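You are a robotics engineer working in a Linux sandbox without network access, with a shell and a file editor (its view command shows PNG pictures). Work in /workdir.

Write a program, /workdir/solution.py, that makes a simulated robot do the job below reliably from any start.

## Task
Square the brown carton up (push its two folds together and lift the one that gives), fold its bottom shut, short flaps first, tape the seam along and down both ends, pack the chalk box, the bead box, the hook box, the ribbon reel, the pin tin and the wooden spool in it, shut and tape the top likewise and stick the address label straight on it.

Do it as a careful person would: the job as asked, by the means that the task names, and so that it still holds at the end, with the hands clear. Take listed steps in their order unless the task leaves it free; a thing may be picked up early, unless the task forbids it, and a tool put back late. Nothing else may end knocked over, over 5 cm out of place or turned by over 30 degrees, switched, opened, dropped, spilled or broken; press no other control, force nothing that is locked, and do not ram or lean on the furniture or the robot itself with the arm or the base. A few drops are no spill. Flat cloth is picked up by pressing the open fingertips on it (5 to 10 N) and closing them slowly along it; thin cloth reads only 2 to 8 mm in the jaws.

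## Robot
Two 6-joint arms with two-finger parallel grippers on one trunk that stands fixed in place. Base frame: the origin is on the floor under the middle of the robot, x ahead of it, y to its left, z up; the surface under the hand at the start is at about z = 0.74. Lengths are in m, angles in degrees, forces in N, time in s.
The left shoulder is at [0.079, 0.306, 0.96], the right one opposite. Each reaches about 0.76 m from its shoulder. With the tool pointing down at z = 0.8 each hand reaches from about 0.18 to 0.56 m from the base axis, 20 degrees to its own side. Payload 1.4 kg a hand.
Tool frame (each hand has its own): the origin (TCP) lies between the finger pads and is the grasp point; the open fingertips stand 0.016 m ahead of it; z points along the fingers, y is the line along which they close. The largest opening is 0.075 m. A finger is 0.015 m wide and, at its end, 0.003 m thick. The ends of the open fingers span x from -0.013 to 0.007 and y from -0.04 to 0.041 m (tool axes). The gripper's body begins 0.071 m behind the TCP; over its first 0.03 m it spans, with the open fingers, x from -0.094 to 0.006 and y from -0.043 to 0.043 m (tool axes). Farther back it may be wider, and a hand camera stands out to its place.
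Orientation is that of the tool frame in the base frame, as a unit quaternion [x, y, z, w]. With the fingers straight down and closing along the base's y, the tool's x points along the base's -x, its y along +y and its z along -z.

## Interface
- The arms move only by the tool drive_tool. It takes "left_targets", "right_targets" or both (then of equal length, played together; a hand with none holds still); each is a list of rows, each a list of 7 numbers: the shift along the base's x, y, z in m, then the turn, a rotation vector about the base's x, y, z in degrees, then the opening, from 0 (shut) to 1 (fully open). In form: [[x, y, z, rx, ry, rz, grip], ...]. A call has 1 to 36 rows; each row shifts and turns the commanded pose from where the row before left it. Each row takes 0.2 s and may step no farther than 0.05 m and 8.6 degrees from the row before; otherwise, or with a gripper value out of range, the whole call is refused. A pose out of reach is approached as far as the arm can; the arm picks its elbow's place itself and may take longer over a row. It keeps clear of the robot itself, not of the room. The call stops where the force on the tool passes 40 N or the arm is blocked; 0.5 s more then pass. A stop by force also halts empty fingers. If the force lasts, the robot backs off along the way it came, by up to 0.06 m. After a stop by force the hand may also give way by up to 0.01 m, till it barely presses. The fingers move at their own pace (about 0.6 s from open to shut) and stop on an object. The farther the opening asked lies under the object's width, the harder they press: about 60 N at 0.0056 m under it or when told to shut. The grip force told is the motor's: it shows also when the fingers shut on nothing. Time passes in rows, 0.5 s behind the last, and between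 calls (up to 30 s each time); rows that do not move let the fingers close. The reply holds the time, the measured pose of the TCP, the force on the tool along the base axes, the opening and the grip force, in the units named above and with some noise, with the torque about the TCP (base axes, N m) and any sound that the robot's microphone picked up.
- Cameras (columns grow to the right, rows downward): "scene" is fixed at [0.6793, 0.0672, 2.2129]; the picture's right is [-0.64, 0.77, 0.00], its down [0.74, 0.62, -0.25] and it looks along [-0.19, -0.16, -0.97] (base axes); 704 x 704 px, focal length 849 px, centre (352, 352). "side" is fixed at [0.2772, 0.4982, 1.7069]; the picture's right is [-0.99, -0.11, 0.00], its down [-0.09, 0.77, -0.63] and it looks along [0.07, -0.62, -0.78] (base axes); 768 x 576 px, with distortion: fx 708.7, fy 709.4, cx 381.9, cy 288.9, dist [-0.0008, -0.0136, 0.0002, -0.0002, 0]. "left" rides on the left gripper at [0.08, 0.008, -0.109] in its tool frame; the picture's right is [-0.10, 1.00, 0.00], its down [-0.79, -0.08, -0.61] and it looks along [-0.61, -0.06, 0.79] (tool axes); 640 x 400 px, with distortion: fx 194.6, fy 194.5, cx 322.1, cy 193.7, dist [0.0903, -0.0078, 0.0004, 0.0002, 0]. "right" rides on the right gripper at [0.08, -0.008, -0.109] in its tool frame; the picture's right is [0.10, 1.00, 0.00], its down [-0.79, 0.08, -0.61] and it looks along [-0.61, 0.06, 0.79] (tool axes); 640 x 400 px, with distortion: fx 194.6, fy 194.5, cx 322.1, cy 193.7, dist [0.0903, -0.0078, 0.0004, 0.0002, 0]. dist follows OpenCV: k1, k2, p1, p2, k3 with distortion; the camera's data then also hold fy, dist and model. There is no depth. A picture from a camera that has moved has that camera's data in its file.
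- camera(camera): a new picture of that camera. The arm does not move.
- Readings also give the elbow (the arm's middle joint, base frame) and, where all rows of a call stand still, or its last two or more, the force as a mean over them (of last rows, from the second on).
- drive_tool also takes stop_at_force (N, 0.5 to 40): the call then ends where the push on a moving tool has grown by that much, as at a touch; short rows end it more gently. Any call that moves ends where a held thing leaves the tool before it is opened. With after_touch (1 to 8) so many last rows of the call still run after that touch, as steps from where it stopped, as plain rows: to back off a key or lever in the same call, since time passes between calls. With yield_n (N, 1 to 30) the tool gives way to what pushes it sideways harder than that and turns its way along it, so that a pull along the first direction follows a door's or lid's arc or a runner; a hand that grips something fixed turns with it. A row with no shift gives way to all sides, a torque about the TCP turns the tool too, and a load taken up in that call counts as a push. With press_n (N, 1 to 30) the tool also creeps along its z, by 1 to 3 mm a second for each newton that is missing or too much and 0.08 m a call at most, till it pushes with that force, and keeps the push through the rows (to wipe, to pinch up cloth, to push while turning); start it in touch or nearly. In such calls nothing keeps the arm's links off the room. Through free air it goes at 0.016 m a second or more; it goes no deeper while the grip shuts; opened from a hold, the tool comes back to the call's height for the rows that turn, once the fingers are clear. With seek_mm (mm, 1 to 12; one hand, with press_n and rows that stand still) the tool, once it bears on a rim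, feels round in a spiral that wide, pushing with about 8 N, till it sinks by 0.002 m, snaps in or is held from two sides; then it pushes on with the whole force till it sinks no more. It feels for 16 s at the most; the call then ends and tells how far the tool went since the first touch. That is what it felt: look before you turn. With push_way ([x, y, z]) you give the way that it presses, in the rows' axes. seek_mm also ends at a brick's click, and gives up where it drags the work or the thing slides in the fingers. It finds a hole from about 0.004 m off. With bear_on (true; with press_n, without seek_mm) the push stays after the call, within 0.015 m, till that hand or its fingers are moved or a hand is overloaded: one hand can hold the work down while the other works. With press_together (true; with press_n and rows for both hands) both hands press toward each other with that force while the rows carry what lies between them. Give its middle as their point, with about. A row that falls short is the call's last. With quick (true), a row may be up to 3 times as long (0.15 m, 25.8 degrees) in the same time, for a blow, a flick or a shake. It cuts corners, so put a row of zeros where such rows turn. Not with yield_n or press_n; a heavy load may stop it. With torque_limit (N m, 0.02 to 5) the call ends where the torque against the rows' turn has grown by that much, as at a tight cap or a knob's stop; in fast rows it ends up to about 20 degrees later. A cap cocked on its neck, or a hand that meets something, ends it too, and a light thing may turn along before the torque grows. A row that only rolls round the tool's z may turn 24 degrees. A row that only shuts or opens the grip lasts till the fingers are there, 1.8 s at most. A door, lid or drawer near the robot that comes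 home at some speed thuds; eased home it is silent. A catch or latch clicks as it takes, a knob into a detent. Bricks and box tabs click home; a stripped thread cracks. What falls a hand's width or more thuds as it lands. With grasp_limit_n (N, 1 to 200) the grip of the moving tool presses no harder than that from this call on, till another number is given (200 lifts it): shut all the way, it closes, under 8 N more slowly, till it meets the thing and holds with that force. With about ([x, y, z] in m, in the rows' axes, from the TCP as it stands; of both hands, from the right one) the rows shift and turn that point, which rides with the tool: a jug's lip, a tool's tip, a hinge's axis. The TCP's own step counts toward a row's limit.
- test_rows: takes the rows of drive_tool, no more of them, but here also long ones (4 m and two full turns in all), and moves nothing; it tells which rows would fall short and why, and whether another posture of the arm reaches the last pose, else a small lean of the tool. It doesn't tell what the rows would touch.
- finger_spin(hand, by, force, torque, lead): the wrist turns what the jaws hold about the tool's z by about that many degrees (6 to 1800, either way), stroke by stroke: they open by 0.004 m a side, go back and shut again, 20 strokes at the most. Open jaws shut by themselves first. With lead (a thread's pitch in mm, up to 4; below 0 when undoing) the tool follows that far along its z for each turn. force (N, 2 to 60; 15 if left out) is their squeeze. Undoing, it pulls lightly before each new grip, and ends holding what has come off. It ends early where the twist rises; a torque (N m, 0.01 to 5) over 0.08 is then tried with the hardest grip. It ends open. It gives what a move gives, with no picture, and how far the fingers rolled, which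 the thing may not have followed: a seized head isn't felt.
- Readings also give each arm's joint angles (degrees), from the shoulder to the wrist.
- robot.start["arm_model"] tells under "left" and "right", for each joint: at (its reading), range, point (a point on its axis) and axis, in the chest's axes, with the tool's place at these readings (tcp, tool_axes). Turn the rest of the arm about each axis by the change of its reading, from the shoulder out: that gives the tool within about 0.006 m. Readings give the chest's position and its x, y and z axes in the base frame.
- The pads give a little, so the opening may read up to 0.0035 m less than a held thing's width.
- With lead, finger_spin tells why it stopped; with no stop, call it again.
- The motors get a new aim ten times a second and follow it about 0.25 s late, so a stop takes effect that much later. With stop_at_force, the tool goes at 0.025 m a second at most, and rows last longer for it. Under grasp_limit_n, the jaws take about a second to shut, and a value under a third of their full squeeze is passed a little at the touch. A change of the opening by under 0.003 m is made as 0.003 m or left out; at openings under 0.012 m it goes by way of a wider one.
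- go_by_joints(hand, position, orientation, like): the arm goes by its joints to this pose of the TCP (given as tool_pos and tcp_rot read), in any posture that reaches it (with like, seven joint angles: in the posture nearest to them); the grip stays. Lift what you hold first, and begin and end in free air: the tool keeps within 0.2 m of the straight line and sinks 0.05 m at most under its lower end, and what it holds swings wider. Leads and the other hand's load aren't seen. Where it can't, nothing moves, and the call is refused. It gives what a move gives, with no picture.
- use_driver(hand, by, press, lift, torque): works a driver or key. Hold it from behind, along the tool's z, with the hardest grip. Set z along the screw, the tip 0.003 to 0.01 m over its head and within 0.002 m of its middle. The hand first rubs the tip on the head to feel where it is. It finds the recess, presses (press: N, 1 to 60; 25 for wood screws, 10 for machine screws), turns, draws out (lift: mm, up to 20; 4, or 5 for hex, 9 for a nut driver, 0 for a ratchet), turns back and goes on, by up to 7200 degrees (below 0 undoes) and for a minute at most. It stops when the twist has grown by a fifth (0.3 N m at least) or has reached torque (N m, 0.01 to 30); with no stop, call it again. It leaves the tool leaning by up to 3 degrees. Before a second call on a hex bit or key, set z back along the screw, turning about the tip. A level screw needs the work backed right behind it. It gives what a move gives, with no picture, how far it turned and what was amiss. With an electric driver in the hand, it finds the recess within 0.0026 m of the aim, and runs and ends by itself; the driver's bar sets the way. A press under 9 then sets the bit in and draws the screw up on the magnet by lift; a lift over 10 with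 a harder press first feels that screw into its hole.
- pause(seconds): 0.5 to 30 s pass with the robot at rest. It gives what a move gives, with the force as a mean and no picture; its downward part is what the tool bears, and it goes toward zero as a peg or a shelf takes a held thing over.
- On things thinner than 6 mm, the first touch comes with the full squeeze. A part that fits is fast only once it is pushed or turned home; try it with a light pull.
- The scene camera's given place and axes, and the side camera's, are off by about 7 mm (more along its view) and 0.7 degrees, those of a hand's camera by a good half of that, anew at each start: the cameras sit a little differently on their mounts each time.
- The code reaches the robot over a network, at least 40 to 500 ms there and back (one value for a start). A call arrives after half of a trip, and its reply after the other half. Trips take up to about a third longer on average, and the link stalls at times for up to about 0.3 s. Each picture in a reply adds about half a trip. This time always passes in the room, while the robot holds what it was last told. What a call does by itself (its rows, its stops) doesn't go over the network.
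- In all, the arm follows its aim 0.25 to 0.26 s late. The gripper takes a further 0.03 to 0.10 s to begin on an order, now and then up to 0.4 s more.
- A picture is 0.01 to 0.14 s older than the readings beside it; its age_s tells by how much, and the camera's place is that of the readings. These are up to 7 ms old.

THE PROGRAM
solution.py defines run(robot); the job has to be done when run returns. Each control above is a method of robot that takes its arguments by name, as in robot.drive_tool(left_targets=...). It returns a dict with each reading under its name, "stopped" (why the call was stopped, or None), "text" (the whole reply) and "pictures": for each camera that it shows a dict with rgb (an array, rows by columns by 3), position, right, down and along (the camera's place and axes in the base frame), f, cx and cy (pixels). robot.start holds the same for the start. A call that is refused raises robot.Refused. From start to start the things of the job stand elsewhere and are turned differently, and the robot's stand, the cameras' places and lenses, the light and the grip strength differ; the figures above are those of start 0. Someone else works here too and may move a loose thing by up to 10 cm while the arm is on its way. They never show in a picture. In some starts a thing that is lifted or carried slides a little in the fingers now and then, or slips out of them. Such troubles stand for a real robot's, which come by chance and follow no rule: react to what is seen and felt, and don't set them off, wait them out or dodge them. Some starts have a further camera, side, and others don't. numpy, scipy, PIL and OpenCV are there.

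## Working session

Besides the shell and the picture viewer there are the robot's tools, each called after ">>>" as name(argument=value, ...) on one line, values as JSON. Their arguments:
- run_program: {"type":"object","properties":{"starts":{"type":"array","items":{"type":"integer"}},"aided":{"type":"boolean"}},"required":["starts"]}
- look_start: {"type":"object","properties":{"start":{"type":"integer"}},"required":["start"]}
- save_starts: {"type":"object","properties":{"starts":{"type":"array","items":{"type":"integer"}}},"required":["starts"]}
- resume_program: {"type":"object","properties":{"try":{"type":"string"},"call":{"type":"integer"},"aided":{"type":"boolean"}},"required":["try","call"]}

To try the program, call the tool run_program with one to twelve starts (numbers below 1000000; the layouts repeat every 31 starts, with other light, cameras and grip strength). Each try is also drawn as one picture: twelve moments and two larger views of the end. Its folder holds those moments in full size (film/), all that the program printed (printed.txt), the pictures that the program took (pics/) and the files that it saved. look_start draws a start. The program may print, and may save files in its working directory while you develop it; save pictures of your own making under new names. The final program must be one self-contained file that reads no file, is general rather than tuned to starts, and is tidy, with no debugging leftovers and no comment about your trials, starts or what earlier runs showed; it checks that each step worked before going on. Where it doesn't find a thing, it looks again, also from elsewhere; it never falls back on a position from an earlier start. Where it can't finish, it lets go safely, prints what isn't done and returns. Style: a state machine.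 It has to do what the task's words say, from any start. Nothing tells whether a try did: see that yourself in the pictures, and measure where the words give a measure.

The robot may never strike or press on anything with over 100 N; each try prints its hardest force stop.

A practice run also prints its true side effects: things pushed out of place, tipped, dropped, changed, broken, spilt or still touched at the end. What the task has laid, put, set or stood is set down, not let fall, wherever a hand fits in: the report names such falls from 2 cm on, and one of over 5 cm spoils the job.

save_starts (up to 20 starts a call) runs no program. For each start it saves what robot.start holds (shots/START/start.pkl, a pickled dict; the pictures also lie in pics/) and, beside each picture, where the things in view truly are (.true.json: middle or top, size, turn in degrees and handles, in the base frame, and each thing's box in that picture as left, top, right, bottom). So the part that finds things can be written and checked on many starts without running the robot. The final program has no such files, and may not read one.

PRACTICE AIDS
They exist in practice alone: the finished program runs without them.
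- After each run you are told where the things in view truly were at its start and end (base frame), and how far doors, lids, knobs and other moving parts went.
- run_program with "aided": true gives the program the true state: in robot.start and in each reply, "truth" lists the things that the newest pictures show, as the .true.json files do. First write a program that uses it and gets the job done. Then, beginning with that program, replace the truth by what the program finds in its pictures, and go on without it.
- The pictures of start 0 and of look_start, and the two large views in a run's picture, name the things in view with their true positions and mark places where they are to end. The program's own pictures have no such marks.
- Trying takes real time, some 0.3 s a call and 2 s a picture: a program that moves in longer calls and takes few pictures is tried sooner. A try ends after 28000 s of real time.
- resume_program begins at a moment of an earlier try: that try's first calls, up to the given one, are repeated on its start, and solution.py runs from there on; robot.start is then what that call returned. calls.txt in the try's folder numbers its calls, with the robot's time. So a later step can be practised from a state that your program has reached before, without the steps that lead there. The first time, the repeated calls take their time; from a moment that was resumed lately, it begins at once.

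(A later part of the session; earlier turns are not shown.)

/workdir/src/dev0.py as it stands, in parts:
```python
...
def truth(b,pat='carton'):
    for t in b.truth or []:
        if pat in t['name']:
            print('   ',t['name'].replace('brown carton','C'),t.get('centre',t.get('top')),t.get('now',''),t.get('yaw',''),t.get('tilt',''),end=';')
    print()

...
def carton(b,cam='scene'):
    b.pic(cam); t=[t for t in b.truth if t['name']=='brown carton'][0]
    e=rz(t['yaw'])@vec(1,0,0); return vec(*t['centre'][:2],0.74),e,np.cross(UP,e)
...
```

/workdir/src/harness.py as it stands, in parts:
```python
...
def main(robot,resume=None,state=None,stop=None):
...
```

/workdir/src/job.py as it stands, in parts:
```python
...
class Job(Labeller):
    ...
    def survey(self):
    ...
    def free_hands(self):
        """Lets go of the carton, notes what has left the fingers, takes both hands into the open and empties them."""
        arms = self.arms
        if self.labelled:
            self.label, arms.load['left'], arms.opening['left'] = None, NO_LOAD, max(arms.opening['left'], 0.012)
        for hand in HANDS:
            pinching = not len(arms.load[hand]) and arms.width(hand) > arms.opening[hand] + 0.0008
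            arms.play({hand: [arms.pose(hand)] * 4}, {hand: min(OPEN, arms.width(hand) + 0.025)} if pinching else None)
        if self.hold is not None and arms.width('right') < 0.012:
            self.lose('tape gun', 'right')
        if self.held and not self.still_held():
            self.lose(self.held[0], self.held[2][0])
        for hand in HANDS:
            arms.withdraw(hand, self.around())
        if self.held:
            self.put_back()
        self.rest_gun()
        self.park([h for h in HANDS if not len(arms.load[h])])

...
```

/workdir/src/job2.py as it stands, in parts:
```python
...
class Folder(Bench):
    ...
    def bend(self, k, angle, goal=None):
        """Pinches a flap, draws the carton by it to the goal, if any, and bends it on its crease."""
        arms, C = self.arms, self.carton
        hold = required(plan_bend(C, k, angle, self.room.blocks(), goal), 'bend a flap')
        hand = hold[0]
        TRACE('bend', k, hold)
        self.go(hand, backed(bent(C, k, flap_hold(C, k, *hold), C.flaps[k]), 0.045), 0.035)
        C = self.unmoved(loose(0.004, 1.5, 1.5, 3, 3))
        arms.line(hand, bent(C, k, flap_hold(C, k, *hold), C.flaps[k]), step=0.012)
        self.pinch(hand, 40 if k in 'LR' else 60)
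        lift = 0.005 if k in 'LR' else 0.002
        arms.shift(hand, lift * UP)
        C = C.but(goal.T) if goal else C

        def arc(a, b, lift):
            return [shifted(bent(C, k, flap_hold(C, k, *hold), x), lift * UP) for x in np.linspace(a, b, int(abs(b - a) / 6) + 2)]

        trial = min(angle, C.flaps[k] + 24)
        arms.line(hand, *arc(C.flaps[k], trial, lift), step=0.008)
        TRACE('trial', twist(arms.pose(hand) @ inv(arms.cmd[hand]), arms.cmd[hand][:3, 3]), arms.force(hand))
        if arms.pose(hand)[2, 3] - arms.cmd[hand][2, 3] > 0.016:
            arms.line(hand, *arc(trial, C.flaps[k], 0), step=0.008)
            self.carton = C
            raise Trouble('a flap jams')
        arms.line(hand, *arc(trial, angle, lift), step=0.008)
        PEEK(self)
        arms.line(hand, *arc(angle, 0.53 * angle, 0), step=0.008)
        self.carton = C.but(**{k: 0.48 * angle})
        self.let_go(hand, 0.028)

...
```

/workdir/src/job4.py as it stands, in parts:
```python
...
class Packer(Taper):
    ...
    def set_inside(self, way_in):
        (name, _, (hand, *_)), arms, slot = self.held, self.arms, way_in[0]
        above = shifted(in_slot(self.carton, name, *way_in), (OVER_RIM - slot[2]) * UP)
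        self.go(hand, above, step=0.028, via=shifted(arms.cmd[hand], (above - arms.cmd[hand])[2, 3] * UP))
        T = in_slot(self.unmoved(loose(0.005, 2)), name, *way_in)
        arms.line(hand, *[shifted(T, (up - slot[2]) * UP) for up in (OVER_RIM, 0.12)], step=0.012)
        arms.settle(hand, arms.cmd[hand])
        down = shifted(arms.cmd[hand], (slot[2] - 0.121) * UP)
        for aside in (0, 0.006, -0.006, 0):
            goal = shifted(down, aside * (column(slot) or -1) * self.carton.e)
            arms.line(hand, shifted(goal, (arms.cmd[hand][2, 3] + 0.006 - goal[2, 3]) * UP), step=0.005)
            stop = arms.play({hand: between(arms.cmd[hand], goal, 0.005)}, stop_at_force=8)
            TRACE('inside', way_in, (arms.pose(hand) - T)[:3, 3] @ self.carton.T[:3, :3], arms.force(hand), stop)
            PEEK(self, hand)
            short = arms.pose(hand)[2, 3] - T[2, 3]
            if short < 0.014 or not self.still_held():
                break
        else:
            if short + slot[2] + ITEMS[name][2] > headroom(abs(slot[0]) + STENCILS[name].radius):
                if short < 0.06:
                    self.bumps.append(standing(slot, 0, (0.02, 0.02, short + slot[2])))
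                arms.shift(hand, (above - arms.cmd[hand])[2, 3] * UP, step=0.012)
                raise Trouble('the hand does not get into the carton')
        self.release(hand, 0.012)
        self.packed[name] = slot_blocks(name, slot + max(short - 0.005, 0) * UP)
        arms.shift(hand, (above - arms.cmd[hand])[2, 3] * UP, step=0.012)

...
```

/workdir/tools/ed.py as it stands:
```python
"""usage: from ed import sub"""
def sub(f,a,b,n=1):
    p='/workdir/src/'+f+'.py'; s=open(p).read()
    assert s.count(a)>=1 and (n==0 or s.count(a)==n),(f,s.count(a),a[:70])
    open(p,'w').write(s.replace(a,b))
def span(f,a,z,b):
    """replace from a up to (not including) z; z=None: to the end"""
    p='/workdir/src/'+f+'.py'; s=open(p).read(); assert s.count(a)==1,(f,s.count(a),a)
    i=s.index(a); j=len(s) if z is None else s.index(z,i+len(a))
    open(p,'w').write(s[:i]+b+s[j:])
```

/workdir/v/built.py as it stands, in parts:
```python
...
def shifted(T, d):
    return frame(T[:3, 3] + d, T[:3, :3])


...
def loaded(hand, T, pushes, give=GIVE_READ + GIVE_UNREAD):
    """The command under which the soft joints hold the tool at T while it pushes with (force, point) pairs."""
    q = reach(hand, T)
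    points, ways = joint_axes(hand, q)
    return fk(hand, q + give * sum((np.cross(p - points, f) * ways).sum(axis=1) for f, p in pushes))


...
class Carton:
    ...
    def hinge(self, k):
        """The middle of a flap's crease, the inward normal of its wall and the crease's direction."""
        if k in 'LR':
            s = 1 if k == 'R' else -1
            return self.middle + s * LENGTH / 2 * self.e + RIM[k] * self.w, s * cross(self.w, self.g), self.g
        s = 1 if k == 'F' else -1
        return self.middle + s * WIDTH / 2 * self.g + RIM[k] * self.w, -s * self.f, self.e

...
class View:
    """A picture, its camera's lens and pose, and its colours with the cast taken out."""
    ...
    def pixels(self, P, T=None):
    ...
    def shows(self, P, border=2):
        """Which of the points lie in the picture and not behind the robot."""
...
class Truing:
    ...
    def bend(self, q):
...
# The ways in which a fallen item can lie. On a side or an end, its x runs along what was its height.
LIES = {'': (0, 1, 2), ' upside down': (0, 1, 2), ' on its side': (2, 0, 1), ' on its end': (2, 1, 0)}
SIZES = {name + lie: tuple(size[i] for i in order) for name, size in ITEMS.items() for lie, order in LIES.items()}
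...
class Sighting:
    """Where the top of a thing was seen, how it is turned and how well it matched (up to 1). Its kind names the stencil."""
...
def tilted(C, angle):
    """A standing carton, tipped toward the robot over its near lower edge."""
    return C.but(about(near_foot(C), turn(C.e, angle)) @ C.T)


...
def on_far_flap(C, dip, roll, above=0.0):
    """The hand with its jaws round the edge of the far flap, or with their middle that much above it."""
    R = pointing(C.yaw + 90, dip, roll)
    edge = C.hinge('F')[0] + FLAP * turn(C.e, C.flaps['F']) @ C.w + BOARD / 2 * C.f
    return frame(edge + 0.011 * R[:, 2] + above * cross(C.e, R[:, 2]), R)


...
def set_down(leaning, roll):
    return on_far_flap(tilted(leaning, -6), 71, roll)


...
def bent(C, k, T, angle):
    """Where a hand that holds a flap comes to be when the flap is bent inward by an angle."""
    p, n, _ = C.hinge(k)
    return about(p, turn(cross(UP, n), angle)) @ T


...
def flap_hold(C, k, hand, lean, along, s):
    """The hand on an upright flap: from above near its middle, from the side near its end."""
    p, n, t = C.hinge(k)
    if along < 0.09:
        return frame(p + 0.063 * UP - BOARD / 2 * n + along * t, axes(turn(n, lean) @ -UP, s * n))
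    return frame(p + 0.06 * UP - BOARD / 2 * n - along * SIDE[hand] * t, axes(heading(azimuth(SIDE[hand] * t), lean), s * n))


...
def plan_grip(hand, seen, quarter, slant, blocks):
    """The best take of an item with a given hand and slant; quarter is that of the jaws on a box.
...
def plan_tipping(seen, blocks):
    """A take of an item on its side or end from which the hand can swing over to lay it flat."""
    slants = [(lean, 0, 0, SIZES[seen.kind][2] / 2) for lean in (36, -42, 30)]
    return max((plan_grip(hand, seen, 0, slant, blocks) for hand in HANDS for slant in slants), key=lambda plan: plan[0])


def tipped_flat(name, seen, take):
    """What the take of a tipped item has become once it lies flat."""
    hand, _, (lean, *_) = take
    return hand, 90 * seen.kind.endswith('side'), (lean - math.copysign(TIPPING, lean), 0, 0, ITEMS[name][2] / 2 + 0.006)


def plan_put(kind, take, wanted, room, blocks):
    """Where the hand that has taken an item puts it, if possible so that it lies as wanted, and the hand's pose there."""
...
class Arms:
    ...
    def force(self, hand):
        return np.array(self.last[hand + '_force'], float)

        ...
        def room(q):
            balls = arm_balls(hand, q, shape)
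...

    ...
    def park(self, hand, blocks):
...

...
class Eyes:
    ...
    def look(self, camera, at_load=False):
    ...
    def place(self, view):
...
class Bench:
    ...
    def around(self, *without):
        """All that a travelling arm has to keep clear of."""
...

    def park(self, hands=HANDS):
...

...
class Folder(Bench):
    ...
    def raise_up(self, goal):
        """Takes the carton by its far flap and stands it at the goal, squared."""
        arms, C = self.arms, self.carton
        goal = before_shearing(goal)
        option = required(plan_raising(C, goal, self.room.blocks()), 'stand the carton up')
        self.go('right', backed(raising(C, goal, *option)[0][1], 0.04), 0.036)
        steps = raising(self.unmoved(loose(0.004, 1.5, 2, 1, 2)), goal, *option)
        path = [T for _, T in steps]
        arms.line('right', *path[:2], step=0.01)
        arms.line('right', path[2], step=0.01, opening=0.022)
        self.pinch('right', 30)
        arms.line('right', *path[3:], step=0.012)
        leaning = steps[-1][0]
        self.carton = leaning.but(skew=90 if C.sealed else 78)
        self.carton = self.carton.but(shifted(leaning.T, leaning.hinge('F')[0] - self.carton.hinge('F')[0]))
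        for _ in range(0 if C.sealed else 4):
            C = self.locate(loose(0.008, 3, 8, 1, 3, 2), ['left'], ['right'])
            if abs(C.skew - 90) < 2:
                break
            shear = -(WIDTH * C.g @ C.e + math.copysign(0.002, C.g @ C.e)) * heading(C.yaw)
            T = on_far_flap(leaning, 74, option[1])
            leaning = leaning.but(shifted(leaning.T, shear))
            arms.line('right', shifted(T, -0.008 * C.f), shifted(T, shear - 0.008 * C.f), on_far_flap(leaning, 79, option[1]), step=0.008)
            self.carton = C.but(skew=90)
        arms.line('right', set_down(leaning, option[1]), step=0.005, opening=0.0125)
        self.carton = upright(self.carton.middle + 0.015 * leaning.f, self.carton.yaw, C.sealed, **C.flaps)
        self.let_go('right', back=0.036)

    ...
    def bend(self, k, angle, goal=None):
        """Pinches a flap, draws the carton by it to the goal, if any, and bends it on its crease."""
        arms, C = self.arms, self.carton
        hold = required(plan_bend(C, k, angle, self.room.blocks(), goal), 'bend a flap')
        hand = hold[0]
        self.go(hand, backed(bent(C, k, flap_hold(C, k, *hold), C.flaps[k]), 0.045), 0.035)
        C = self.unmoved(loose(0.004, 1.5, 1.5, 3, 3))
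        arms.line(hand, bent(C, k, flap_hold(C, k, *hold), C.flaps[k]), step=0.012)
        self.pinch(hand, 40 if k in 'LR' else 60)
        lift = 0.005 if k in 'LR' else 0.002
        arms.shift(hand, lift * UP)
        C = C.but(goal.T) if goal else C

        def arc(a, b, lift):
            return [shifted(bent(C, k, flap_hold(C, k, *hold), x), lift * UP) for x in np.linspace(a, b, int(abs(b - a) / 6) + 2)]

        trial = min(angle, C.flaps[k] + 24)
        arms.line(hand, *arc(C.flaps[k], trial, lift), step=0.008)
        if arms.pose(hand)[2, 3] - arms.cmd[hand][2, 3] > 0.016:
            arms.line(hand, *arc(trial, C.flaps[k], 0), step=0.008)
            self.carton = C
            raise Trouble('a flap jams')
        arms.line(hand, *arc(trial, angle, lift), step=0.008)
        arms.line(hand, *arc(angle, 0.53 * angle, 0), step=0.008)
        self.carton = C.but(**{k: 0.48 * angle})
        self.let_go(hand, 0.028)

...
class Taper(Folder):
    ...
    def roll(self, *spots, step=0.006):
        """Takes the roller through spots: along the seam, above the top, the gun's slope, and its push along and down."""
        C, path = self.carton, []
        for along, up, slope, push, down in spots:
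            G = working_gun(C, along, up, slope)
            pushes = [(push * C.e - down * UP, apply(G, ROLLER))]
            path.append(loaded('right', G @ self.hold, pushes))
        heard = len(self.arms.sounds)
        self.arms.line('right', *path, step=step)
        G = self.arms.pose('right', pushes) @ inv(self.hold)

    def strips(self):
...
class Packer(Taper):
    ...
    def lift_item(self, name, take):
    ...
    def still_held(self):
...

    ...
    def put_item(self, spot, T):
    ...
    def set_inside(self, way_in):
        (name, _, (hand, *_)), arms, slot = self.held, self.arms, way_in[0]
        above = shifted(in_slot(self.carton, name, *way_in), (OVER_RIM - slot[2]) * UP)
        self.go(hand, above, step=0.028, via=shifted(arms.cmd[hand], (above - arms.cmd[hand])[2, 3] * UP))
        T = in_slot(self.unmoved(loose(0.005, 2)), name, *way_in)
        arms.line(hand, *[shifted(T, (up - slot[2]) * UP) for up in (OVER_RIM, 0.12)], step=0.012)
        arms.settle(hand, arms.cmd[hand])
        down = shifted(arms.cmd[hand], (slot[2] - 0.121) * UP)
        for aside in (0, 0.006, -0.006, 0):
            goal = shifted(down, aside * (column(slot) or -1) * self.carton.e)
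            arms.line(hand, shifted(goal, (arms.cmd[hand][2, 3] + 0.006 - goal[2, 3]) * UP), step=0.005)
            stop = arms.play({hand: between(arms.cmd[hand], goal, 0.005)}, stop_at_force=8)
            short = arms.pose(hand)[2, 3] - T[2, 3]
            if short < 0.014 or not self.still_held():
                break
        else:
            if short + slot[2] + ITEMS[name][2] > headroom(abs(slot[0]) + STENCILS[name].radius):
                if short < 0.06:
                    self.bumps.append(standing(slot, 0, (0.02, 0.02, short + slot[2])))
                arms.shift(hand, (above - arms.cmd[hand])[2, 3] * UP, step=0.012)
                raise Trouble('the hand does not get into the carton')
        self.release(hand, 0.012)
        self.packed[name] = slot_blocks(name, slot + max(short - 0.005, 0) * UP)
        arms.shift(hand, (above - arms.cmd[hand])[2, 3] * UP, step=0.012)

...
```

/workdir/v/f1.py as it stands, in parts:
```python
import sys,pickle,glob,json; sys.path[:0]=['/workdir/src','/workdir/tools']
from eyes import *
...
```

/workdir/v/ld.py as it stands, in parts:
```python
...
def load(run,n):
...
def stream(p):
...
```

```bash
cd /workdir; cp -r src bak/src095; cat > /tmp/e.py <<'X'
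import sys; sys.path.insert(0,'/workdir/tools')
from ed import *
sub('plan',"return on_far_flap(tilted(leaning, -6), 71, roll)","return on_far_flap(tilted(leaning, -6), 71 if leaning.sealed else 84, roll)")
sub('job2',"step=0.005, opening=0.0125)","step=0.005, opening=0.0125 * C.sealed)")
sub('job2','''        def arc(a, b, lift):
            return [shifted(bent(C, k, flap_hold(C, k, *hold), x), lift * UP) for x in np.linspace(a, b, int(abs(b - a) / 6) + 2)]
''','''        foot = C.hinge(k)[0] + WIDTH * C.hinge(k)[1] - SIDE[hand] * 0.06 * C.e

        def arc(a, b, lift, force=0.0):
            poses = [shifted(bent(C, k, flap_hold(C, k, *hold), x), lift * UP) for x in np.linspace(a, b, int(abs(b - a) / 6) + 2)]
            return [loaded(hand, T, [(-force * UP, foot)]) for T in poses]
''')
sub('job2',"C.but(goal.T) if goal else C\n\n        foot","C.but(goal.T) if goal else C\n        foot")
sub('job2',"*arc(trial, angle, lift), step","*arc(trial, angle, lift, 3.5 * (angle > 60 and not C.sealed)), step")
sub('job2','and bends it on its crease."""','and bends it on its crease.\n\n        The hand bears down on an empty carton, which would else tip over rather than bend."""')
sub('job4','''            if short < 0.014 or not self.still_held():''','''            if short + 0.0003 * abs(way_in[-1]) < 0.0178 or not self.still_held():''')
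sub('job4',"            if short + slot[2] + ITEMS","            if short > 0.019 and short + slot[2] + ITEMS")
sub('job4',"stop = arms.play","arms.play"); sub('job4',", arms.force(hand), stop)",", arms.force(hand))")
sub('job3',"        heard = len(self.arms.sounds)\n","        heard = len(self.arms.sounds)  # dev\n")
sub('job3',"pushes) @ inv(self.hold)\n","pushes) @ inv(self.hold)  # dev\n")
X
python3 /tmp/e.py; cat > src/dev.py <<'X'
from job import *
import os,builtins
def tumble(job):
    job.survey(); n=int(os.getcwd().rstrip('/').split('start')[-1].split('/')[0]) if 'start' in os.getcwd() else 0
    print('cwd',os.getcwd()); rng=np.random.default_rng(int(job.carton.middle[0]*1e4))
    old=job.sight
    def sight(view,name,*a,**k):
        s=old(view,name,*a,**k)
        if name not in job.fallen: return s
        was=job.room.seen[name]; t=SPY.truth[name]; print('   truth',name,t['tilt'],t['yaw'],'was',was.kind,round(was.yaw),'saw',s.kind,round(s.score,2))
        return Sighting(was.kind,vec(*t['centre'][:2],was.place[2]),was.yaw,1.0)
    job.sight=sight
    def pics():
        job.park(); v=job.eyes.look('scene')
        for name in job.fallen: job.room.seen[name]=job.sight(v,name,job.room.seen[name].place,0.03)
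    for name in ITEMS:
      try:
        seen,blocks=job.room.seen[name],job.around(name); q=90 if name in ROUNDS or rng.random()<0.6 else 0
        m,take=max((plan_grip(h,seen,q,(l,0,0,ITEMS[name][2]/2+0.006),blocks) for h in HANDS for l in (36,-42)),key=lambda p:p[0])
        if m<1: continue
        kind=name+(' on its side' if q else ' on its end'); l=take[2][0]
        m,put=plan_put(kind,(take[0],0,(l-math.copysign(TIPPING,l),0,0,SIZES[kind][2]/2+0.004)),None,job.room,blocks)
        if m<1: continue
        job.lift_item(name,take); job.put_item(*put); job.fallen.add(name)
      except Trouble as e: print('Trouble',e); job.free_hands()
    pics()
    for name in sorted(job.fallen):
      try:
        seen,blocks=job.room.seen[name],job.around(name)
        m,take=plan_tipping(seen,blocks); f,put=plan_put(name,tipped_flat(name,seen,take),None,job.room,blocks); print('tip',name,m,f)
        if min(m,f)>1: job.lift_item(name,take); job.put_item(*put); job.sight(job.eyes.look(take[0]),name,job.room.seen[name].place,0.03)
      except Trouble as e: print('Trouble',e); job.free_hands()
    pics()
X
cat > solution.py <<'X'
import sys; sys.path.insert(0,'/workdir/src')
def run(robot):
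    import harness,dev
    c=[t for t in robot.start['truth'] if t['name']=='brown carton'][0]['centre']
    if abs(c[0]-0.429)+abs(c[1]+0.177)<0.003 or abs(c[0]-0.452)+abs(c[1]+0.231)<0.003: harness.main(robot,None,None,lambda job,name: name=='take_gun')
    else: harness.main(robot,None,dev.tumble)
X
```

```text
(no output)
```

>>> run_program(starts=[10,12,9,13,17,19], aided=true)

```text
start 10: the program ran to its end; ended at 414 s after 239 calls; force stops 0; side effects: none; picture: runs/096_start10/film.png
truly, at the start (base frame, m): brown carton middle [0.452, -0.231, 0.742], turned -116.0 degrees; chalk box middle [0.312, 0.013, 0.752], turned 26.0 degrees; brown carton inside top [0.412, -0.211, 0.818], turned -116.0 degrees; bead box middle [0.396, 0.029, 0.757], turned 12.0 degrees; hook box middle [0.505, -0.017, 0.75], turned -82.0 degrees; ribbon reel middle [0.349, 0.142, 0.754], turned -127.0 degrees; pin tin middle [0.541, 0.106, 0.753], turned -166.0 degrees; wooden spool middle [0.591, -0.072, 0.76], turned -36.0 degrees; address label middle [0.655, 0.078, 0.815], turned -94.0 degrees; cone holder middle [0.321, 0.407, 0.757], turned -89.0 degrees; cone holder middle [0.322, 0.347, 0.757], turned -89.0 degrees; felt pad middle [0.32, 0.483, 0.744], turned -89.0 degrees; cone holder middle [0.323, 0.287, 0.757], turned -89.0 degrees; thread guide bar middle [0.409, 0.449, 0.746], turned -89.0 degrees; brown carton front bottom flap middle [0.372, -0.192, 0.742], turned to 0.0 degrees (shut 90.0, open 0.0); brown carton left bottom flap middle [0.391, -0.162, 0.748], turned to 0.0 degrees (shut 90.0, open 0.0)
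truly, at the end (base frame, m): brown carton middle [0.418, -0.267, 0.866], turned -52.0 degrees; chalk box middle [0.312, 0.013, 0.752], turned 26.0 degrees; brown carton inside top [0.479, -0.22, 0.911], turned -52.0 degrees; bead box middle [0.396, 0.029, 0.757], turned 12.0 degrees; hook box middle [0.505, -0.017, 0.75], turned -82.0 degrees; ribbon reel middle [0.349, 0.142, 0.754], turned -127.0 degrees; pin tin middle [0.541, 0.106, 0.753], turned -166.0 degrees; wooden spool middle [0.37, 0.079, 0.76], turned 32.0 degrees; address label middle [0.655, 0.078, 0.815], turned -94.0 degrees; brown carton front bottom flap middle [0.439, -0.251, 0.945], turned to 43.5 degrees (shut 90.0, open 0.0); brown carton left bottom flap middle [0.434, -0.164, 0.914], turned to 89.1 degrees (shut 90.0, open 0.0); brown carton right bottom flap middle [0.526, -0.279, 0.915], turned to 87.9 degrees (shut 90.0, open 0.0); brown carton left wall middle [0.411, -0.133, 0.866], turned to 88.5 degrees (shut 90.0, open 0.0); brown carton back bottom flap middle [0.521, -0.192, 0.945], turned to 42.8 degrees (shut 90.0, open 0.0); brown carton front top flap middle [0.418, -0.267, 0.778], turned to -0.2 degrees (shut 90.0, open 0.0); brown carton right wall middle [0.549, -0.31, 0.866], turned to 88.5 degrees (shut 90.0, open 0.0)
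truly, parts that move: brown carton front bottom flap turns from 90 (shut) to 0 (open) degrees: 0 at the start, -2.3 to 83.5 on the way, 43.5 at the end; brown carton left bottom flap turns from 90 (shut) to 0 (open) degrees: 0 at the start, -0.6 to 165.8 on the way, 89.1 at the end; brown carton left wall turns from 90 (shut) to 0 (open) degrees: 2 at the start, 2 to 89.5 on the way, 88.5 at the end; brown carton back bottom flap turns from 90 (shut) to 0 (open) degrees: 0 at the start, -2 to 81.8 on the way, 42.8 at the end; brown carton back wall turns from 90 (shut) to 0 (open) degrees: 178 at the start, 90.5 to 178 on the way, 91.5 at the end; brown carton right bottom flap turns from 90 (shut) to 0 (open) degrees: -0 at the start, -0 to 165.3 on the way, 87.9 at the end; brown carton left top flap turns from 90 (shut) to 0 (open) degrees: 0 at the start, 0 to 0 on the way, -0 at the end; brown carton front top flap turns from 90 (shut) to 0 (open) degrees: 0 at the start, -0.2 to 1.4 on the way, -0.2 at the end
END call 239 t411 cpu25 mem264 [0.418, -

start 12: the program ran to its end; ended at 352 s after 223 calls; force stops 0; side effects: none; picture: runs/096_start12/film.png
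truly, at the start (base frame, m): brown carton middle [0.429, -0.177, 0.742], turned -89.0 degrees; chalk box middle [0.448, 0.167, 0.752], turned -74.0 degrees; brown carton inside top [0.384, -0.178, 0.818], turned -89.0 degrees; bead box middle [0.423, -0.013, 0.757], turned -129.0 degrees; hook box middle [0.615, -0.03, 0.75], turned 65.0 degrees; ribbon reel middle [0.563, 0.081, 0.754], turned -67.0 degrees; pin tin middle [0.348, 0.027, 0.753], turned 24.0 degrees; wooden spool middle [0.379, 0.144, 0.76], turned -7.0 degrees; address label middle [0.661, 0.133, 0.815], turned -88.0 degrees; cone holder middle [0.387, 0.455, 0.757], turned -96.0 degrees; cone holder middle [0.38, 0.396, 0.757], turned -96.0 degrees; felt pad middle [0.395, 0.531, 0.744], turned -96.0 degrees; thread guide bar middle [0.479, 0.486, 0.746], turned -96.0 degrees; cone holder middle [0.374, 0.336, 0.757], turned -96.0 degrees; felt pad middle [0.404, 0.613, 0.744], turned -96.0 degrees; brown carton left bottom flap middle [0.343, -0.144, 0.748], turned to 0.0 degrees (shut 90.0, open 0.0)
truly, at the end (base frame, m): brown carton middle [0.412, -0.274, 0.866], turned -52.0 degrees; chalk box middle [0.448, 0.167, 0.752], turned -74.0 degrees; brown carton inside top [0.473, -0.227, 0.911], turned -52.0 degrees; bead box middle [0.423, -0.001, 0.757], turned -129.0 degrees; hook box middle [0.615, -0.03, 0.75], turned 65.0 degrees; ribbon reel middle [0.563, 0.081, 0.754], turned -67.0 degrees; pin tin middle [0.348, 0.027, 0.753], turned 24.0 degrees; wooden spool middle [0.379, 0.144, 0.76], turned -7.0 degrees; address label middle [0.661, 0.133, 0.815], turned -88.0 degrees; brown carton front bottom flap middle [0.433, -0.258, 0.945], turned to 42.7 degrees (shut 90.0, open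 0.0); brown carton left bottom flap middle [0.428, -0.17, 0.915], turned to 87.5 degrees (shut 90.0, open 0.0); brown carton left wall middle [0.405, -0.14, 0.866], turned to 88.7 degrees (shut 90.0, open 0.0); brown carton back bottom flap middle [0.515, -0.198, 0.945], turned to 42.4 degrees (shut 90.0, open 0.0); brown carton right bottom flap middle [0.52, -0.285, 0.915], turned to 87.6 degrees (shut 90.0, open 0.0); brown carton back wall middle [0.535, -0.182, 0.866], turned to 91.3 degrees (shut 90.0, open 0.0); brown carton left top flap middle [0.405, -0.14, 0.782], turned to 0.0 degrees (shut 90.0, open 0.0)
truly, parts that move: brown carton left bottom flap turns from 90 (shut) to 0 (open) degrees: 0 at the start, -0.8 to 164.2 on the way, 87.5 at the end; brown carton left wall turns from 90 (shut) to 0 (open) degrees: 2 at the start, 2 to 89.1 on the way, 88.7 at the end; brown carton front bottom flap turns from 90 (shut) to 0 (open) degrees: 0 at the start, -3.8 to 82.5 on the way, 42.7 at the end; brown carton left top flap turns from 90 (shut) to 0 (open) degrees: 0 at the start, 0 to 0 on the way, 0 at the end; brown carton front top flap turns from 90 (shut) to 0 (open) degrees: 0 at the start, 0 to 1.4 on the way, 0.3 at the end; brown carton back bottom flap turns from 90 (shut) to 0 (open) degrees: 0 at the start, -6.8 to 80.8 on the way, 42.4 at the end; brown carton back wall turns from 90 (shut) to 0 (open) degrees: 178 at the start, 89.8 to 178 on the way, 91.3 at the end; brown carton back top flap turns from 90 (shut) to 0 (open) degrees: 0 at the start, 0 to 0 on the way, 0 at the end
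END call 223 t350 cpu21 mem213 [0.412, -

start 9: the program ran to its end; ended at 376 s after 159 calls; force stops 0; side effects: none; picture: runs/096_start9/film.png
truly, at the start (base frame, m): brown carton middle [0.542, -0.178, 0.742], turned -88.0 degrees; chalk box middle [0.525, 0.144, 0.752], turned 166.0 degrees; brown carton inside top [0.498, -0.179, 0.818], turned -88.0 degrees; bead box middle [0.436, -0.03, 0.757], turned 11.0 degrees; hook box middle [0.582, 0.065, 0.75], turned -179.0 degrees; ribbon reel middle [0.422, 0.117, 0.754], turned -90.0 degrees; pin tin middle [0.508, 0.044, 0.753], turned 165.0 degrees; wooden spool middle [0.345, 0.12, 0.76], turned 12.0 degrees; address label middle [0.678, 0.103, 0.815], turned -85.0 degrees; cone holder middle [0.38, 0.427, 0.757], turned -88.0 degrees; brown carton left bottom flap middle [0.456, -0.145, 0.748], turned to 0.0 degrees (shut 90.0, open 0.0); brown carton front bottom flap middle [0.453, -0.18, 0.742], turned to 0.0 degrees (shut 90.0, open 0.0); cone holder middle [0.382, 0.367, 0.757], turned -88.0 degrees; felt pad middle [0.376, 0.503, 0.744], turned -88.0 degrees; cone holder middle [0.384, 0.307, 0.757], turned -88.0 degrees; felt pad middle [0.373, 0.586, 0.744], turned -88.0 degrees
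truly, at the end (base frame, m): 
truly, parts that move: brown carton left bottom flap turns from 90 (shut) to 0 (open) degrees: 0 at the start, 0 to 0 on the way, 0 at the end; brown carton front bottom flap turns from 90 (shut) to 0 (open) degrees: 0 at the start, 0 to 0 on the way, 0 at the end; brown carton left wall turns from 90 (shut) to 0 (open) degrees: 2 at the start, 2 to 2 on the way, 2 at the end; brown carton left top flap turns from 90 (shut) to 0 (open) degrees: 0 at the start, 0 to 0 on the way, 0 at the end; brown carton front top flap turns from 90 (shut) to 0 (open) degrees: 0 at the start, 0 to 0 on the way, 0 at the end; brown carton back bottom flap turns from 90 (shut) to 0 (open) degrees: 0 at the start, 0 to 0 on the way, 0 at the end; brown carton back wall turns from 90 (shut) to 0 (open) degrees: 178 at the start, 178 to 178 on the way, 178 at the end; brown carton right bottom flap turns from 90 (shut) to 0 (open) degrees: -0 at the start, -0 to -0 on the way, -0 at the end
END call 159 t373 cpu16 mem231

start 13: the program ran to its end; ended at 347 s after 171 calls; force stops 0; side effects: none; picture: runs/096_start13/film.png
truly, at the start (base frame, m): brown carton middle [0.478, -0.051, 0.742], turned -93.0 degrees; chalk box middle [0.445, 0.13, 0.752], turned 64.0 degrees; brown carton inside top [0.433, -0.048, 0.818], turned -93.0 degrees; bead box middle [0.318, 0.27, 0.757], turned -11.0 degrees; hook box middle [0.529, 0.133, 0.75], turned -121.0 degrees; ribbon reel middle [0.405, 0.274, 0.754], turned -13.0 degrees; pin tin middle [0.368, 0.158, 0.753], turned 74.0 degrees; wooden spool middle [0.616, 0.263, 0.76], turned 104.0 degrees; address label middle [0.649, 0.136, 0.815], turned -81.0 degrees;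 spool rod middle [0.424, 0.354, 0.794], turned -94.0 degrees; spool rod middle [0.466, 0.351, 0.794], turned -94.0 degrees; cone holder middle [0.331, 0.356, 0.757], turned -94.0 degrees; spool rod middle [0.508, 0.348, 0.794], turned -94.0 degrees; brown carton front bottom flap middle [0.389, -0.046, 0.742], turned to 0.0 degrees (shut 90.0, open 0.0); brown carton left bottom flap middle [0.395, -0.011, 0.748], turned to 0.0 degrees (shut 90.0, open 0.0); cone holder middle [0.335, 0.416, 0.757], turned -94.0 degrees
truly, at the end (base frame, m): brown carton middle [0.478, -0.051, 0.742], turned -93.0 degrees; chalk box middle [0.292, 0.041, 0.762], turned 110.0 degrees; brown carton inside top [0.433, -0.048, 0.818], turned -93.0 degrees; bead box middle [0.289, -0.04, 0.758], turned -146.0 degrees; hook box middle [0.485, 0.161, 0.75], turned 99.0 degrees; ribbon reel middle [0.331, 0.102, 0.754], turned -116.0 degrees; pin tin middle [0.389, 0.138, 0.753], turned 139.0 degrees; wooden spool middle [0.423, 0.105, 0.76], turned 52.0 degrees; address label middle [0.649, 0.136, 0.815], turned -81.0 degrees; spool rod middle [0.424, 0.354, 0.794], turned -94.0 degrees; cone holder middle [0.335, 0.416, 0.757], turned -94.0 degrees; cone holder middle [0.331, 0.356, 0.757], turned -94.0 degrees; spool rod middle [0.466, 0.351, 0.794], turned -94.0 degrees; cone holder middle [0.34, 0.476, 0.757], turned -94.0 degrees; cone holder middle [0.344, 0.536, 0.757], turned -94.0 degrees; spool rod middle [0.508, 0.348, 0.794], turned -94.0 degrees
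truly, parts that move: brown carton front bottom flap turns from 90 (shut) to 0 (open) degrees: 0 at the start, 0 to 0 on the way, 0 at the end; brown carton left bottom flap turns from 90 (shut) to 0 (open) degrees: 0 at the start, 0 to 0 on the way, 0 at the end; brown carton back bottom flap turns from 90 (shut) to 0 (open) degrees: 0 at the start, 0 to 0 on the way, 0 at the end; brown carton left wall turns from 90 (shut) to 0 (open) degrees: 2 at the start, 2 to 2 on the way, 2 at the end; brown carton back wall turns from 90 (shut) to 0 (open) degrees: 178 at the start, 178 to 178 on the way, 178 at the end; brown carton left top flap turns from 90 (shut) to 0 (open) degrees: 0 at the start, 0 to 0 on the way, 0 at the end; brown carton front top flap turns from 90 (shut) to 0 (open) degrees: 0 at the start, 0 to 0 on the way, 0 at the end; brown carton back top flap turns from 90 (shut) to 0 (open) degrees: 0 at the start, 0 to 0 on the way, 0 at the end
@113 Trouble stopped in row 7 (right hand): the held thing left the tool; the commanded pose is now the measur
END call 171 t345 cpu18 mem234 [0.478, -

start 17: the program ran to its end; ended at 326 s after 152 calls; force stops 0; side effects: none; picture: runs/096_start17/film.png
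truly, at the start (base frame, m): brown carton middle [0.498, -0.207, 0.742], turned -97.0 degrees; chalk box middle [0.454, 0.016, 0.752], turned -136.0 degrees; brown carton inside top [0.453, -0.202, 0.818], turned -97.0 degrees; bead box middle [0.486, 0.095, 0.757], turned -176.0 degrees; hook box middle [0.689, -0.026, 0.75], turned -180.0 degrees; ribbon reel middle [0.422, 0.159, 0.754], turned 178.0 degrees; pin tin middle [0.572, -0.031, 0.753], turned 24.0 degrees; wooden spool middle [0.577, 0.145, 0.76], turned -119.0 degrees; address label middle [0.755, 0.067, 0.815], turned -95.0 degrees; brown carton front bottom flap middle [0.409, -0.196, 0.742], turned to 0.0 degrees (shut 90.0, open 0.0); brown carton left bottom flap middle [0.417, -0.162, 0.748], turned to 0.0 degrees (shut 90.0, open 0.0); brown carton back bottom flap middle [0.392, -0.345, 0.751], turned to 0.0 degrees (shut 90.0, open 0.0); cone holder middle [0.453, 0.435, 0.757], turned -96.0 degrees; cone holder middle [0.447, 0.375, 0.757], turned -96.0 degrees; cone holder middle [0.441, 0.315, 0.757], turned -96.0 degrees; felt pad middle [0.461, 0.51, 0.744], turned -96.0 degrees
truly, at the end (base frame, m): brown carton middle [0.498, -0.207, 0.742], turned -97.0 degrees; chalk box middle [0.39, -0.019, 0.752], turned -61.0 degrees; brown carton inside top [0.453, -0.202, 0.818], turned -97.0 degrees; bead box middle [0.47, 0.018, 0.757], turned -157.0 degrees; hook box middle [0.689, -0.026, 0.75], turned -180.0 degrees; ribbon reel middle [0.39, 0.056, 0.754], turned 140.0 degrees; pin tin middle [0.636, 0.038, 0.753], turned 25.0 degrees; wooden spool middle [0.385, 0.104, 0.76], turned -56.0 degrees; address label middle [0.755, 0.067, 0.815], turned -95.0 degrees; cone holder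 middle [0.447, 0.375, 0.757], turned -96.0 degrees; cone holder middle [0.453, 0.435, 0.757], turned -96.0 degrees; cone holder middle [0.441, 0.315, 0.757], turned -96.0 degrees; felt pad middle [0.461, 0.51, 0.744], turned -96.0 degrees; cone holder middle [0.434, 0.256, 0.757], turned -96.0 degrees; spool rod middle [0.527, 0.251, 0.794], turned -96.0 degrees; felt pad middle [0.47, 0.593, 0.744], turned -96.0 degrees
truly, parts that move: brown carton front bottom flap turns from 90 (shut) to 0 (open) degrees: 0 at the start, 0 to 0 on the way, 0 at the end; brown carton left bottom flap turns from 90 (shut) to 0 (open) degrees: 0 at the start, 0 to 0 on the way, 0 at the end; brown carton back bottom flap turns from 90 (shut) to 0 (open) degrees: 0 at the start, 0 to 0 on the way, 0 at the end; brown carton left wall turns from 90 (shut) to 0 (open) degrees: 2 at the start, 2 to 2 on the way, 2 at the end; brown carton back wall turns from 90 (shut) to 0 (open) degrees: 178 at the start, 178 to 178 on the way, 178 at the end; brown carton left top flap turns from 90 (shut) to 0 (open) degrees: 0 at the start, 0 to 0 on the way, 0 at the end; brown carton front top flap turns from 90 (shut) to 0 (open) degrees: 0 at the start, 0 to 0 on the way, 0 at the end; brown carton right bottom flap turns from 90 (shut) to 0 (open) degrees: -0 at the start, -0 to -0 on the way, -0 at the end
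@75 Trouble the fingers missed the pin tin
END call 152 t324 cpu15 mem217 [0.498, -

start 19: the program ran to its end; ended at 389 s after 169 calls; force stops 0; side effects: none; picture: runs/096_start19/film.png
truly, at the start (base frame, m): brown carton middle [0.406, -0.128, 0.742], turned -87.0 degrees; chalk box middle [0.458, 0.04, 0.752], turned 20.0 degrees; brown carton inside top [0.362, -0.13, 0.818], turned -87.0 degrees; bead box middle [0.36, 0.038, 0.757], turned -97.0 degrees; hook box middle [0.566, -0.001, 0.75], turned 10.0 degrees; ribbon reel middle [0.281, 0.199, 0.754], turned -128.0 degrees; pin tin middle [0.261, 0.011, 0.753], turned 7.0 degrees; wooden spool middle [0.427, 0.21, 0.76], turned -134.0 degrees; address label middle [0.575, 0.129, 0.815], turned -87.0 degrees; brown carton back wall middle [0.413, -0.278, 0.751], turned to 178.0 degrees (shut 90.0, open 0.0); brown carton back bottom flap middle [0.324, -0.282, 0.751], turned to 0.0 degrees (shut 90.0, open 0.0); brown carton front bottom flap middle [0.318, -0.132, 0.742], turned to 0.0 degrees (shut 90.0, open 0.0); brown carton left wall middle [0.405, -0.093, 0.748], turned to 2.0 degrees (shut 90.0, open 0.0); brown carton left bottom flap middle [0.32, -0.097, 0.748], turned to 0.0 degrees (shut 90.0, open 0.0); spool rod middle [0.362, 0.3, 0.794], turned -87.0 degrees; brown carton back top flap middle [0.502, -0.274, 0.751], turned to 0.0 degrees (shut 90.0, open 0.0)
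truly, at the end (base frame, m): 
truly, parts that move: brown carton back wall turns from 90 (shut) to 0 (open) degrees: 178 at the start, 178 to 178 on the way, 178 at the end; brown carton back bottom flap turns from 90 (shut) to 0 (open) degrees: 0 at the start, 0 to 0 on the way, 0 at the end; brown carton front bottom flap turns from 90 (shut) to 0 (open) degrees: 0 at the start, 0 to 0 on the way, 0 at the end; brown carton left wall turns from 90 (shut) to 0 (open) degrees: 2 at the start, 2 to 2 on the way, 2 at the end; brown carton left bottom flap turns from 90 (shut) to 0 (open) degrees: 0 at the start, 0 to 0 on the way, 0 at the end; brown carton back top flap turns from 90 (shut) to 0 (open) degrees: 0 at the start, 0 to 0 on the way, 0 at the end; brown carton front top flap turns from 90 (shut) to 0 (open) degrees: 0 at the start, 0 to 0 on the way, 0 at the end; brown carton left top flap turns from 90 (shut) to 0 (open) degrees: 0 at the start, 0 to 0 on the way, 0 at the end
@136 Trouble stopped in row 8 (right hand): the held thing left the tool; the commanded pose is now the measur
END call 169 t385 cpu18 mem213
```

```bash
cd /workdir; grep -h "^tip" runs/096_start*/trace.txt | cut -c1-40 | tr '\n' ';'; cat > v/items.py <<'X'
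from ld import *
import json
from PIL import Image
def getview(d,rec):
    id,T,hidden,spread,pivot=rec
    f=glob.glob(f'{d}/pics/*.png'); f=sorted(f,key=lambda p:int(p.split('/')[-1].split('_')[0]))
    f=[p for p in f if int(p.split('/')[-1].split('_')[0])>0][id-1]
    j=json.load(open(f[:-4]+'.json')); j['rgb']=np.array(Image.open(f).convert('RGB'))
    for k in ('fx',):
        if 'f' not in j: j['f']=j[k]
    v=View(j); v.T=T; v.hidden=hidden; v.rgb=j['rgb']; v.camera=f.split('_')[-1][:-4]; v.file=f
    return v
def cases(pat):
    for d in sorted(glob.glob('/workdir/runs/'+pat)):
        done=set()
        for n,name,a,k,rec,S,t in stream(d+'/finds.pkl'):
            base=next((x for x in ITEMS if name.startswith(x)),None)
            if base and t and (rec[0],base) not in done:
                done.add((rec[0],base)); yield d,n,base,rec,t
X
cat > /tmp/q.py <<'X'
import sys; sys.path.insert(0,'/workdir/v')
from items import *
rows={n:[] for n in ITEMS}
for d,n,base,rec,t in cases('096_start*'):
    if t['tilt']>30:
        v=getview(d,rec); uv=v.pixels(np.array([t['centre']]))[0]; r=0.05*v.focal[0]/np.linalg.norm(v.T[:3,3]-t['centre'])
        if v.shows(np.array([t['centre']]))[0]: rows[base].append(Image.fromarray(v.rgb).crop(tuple(int(x) for x in (*(uv-r),*(uv+r)))).resize((125,125),Image.BICUBIC))
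im=Image.new('RGB',(125*11,125*6))
for i,n in enumerate(rows):
    for k,p in enumerate(rows[n][:11]): im.paste(p,(125*k,125*i))
im.save('/workdir/v/a.png')
X
ls runs/096_start9/pics | head -8; python3 /tmp/q.py
```

```text
tip bead box 25.01120935322602 17.779412;tip chalk box -12.958644803863875 13.646;tip hook box 2.1397245940379257 7.265373;tip pin tin 18.42715419430688 15.8390917;tip ribbon reel 29.121975038151696 16.82;tip wooden spool 11.724495742357645 13.5;tip bead box 23.220889957926534 13.99050;tip chalk box 31.84305937385682 11.62551;tip ribbon reel 26.107007651444423 13.41;tip wooden spool 32.25821712446478 13.09;tip bead box -3.497559327173574 10.29712;tip chalk box 12.209075940422565 17.7041;tip hook box 22.28553398776666 15.995996;tip pin tin 7.476297946442924 18.0570950;tip ribbon reel 27.488237120482495 12.31;tip wooden spool 22.276266856451727 14.0;tip bead box 21.71557309621524 16.289655;tip chalk box 28.208646804459278 6.74120;tip pin tin 24.443101976078665 15.748715;tip ribbon reel 29.020435278080168 12.17;tip wooden spool 23.178673748596932 12.3;000_left.json
000_left.png
000_right.json
000_right.png
000_scene.json
000_scene.png
000_side.json
000_side.png
```

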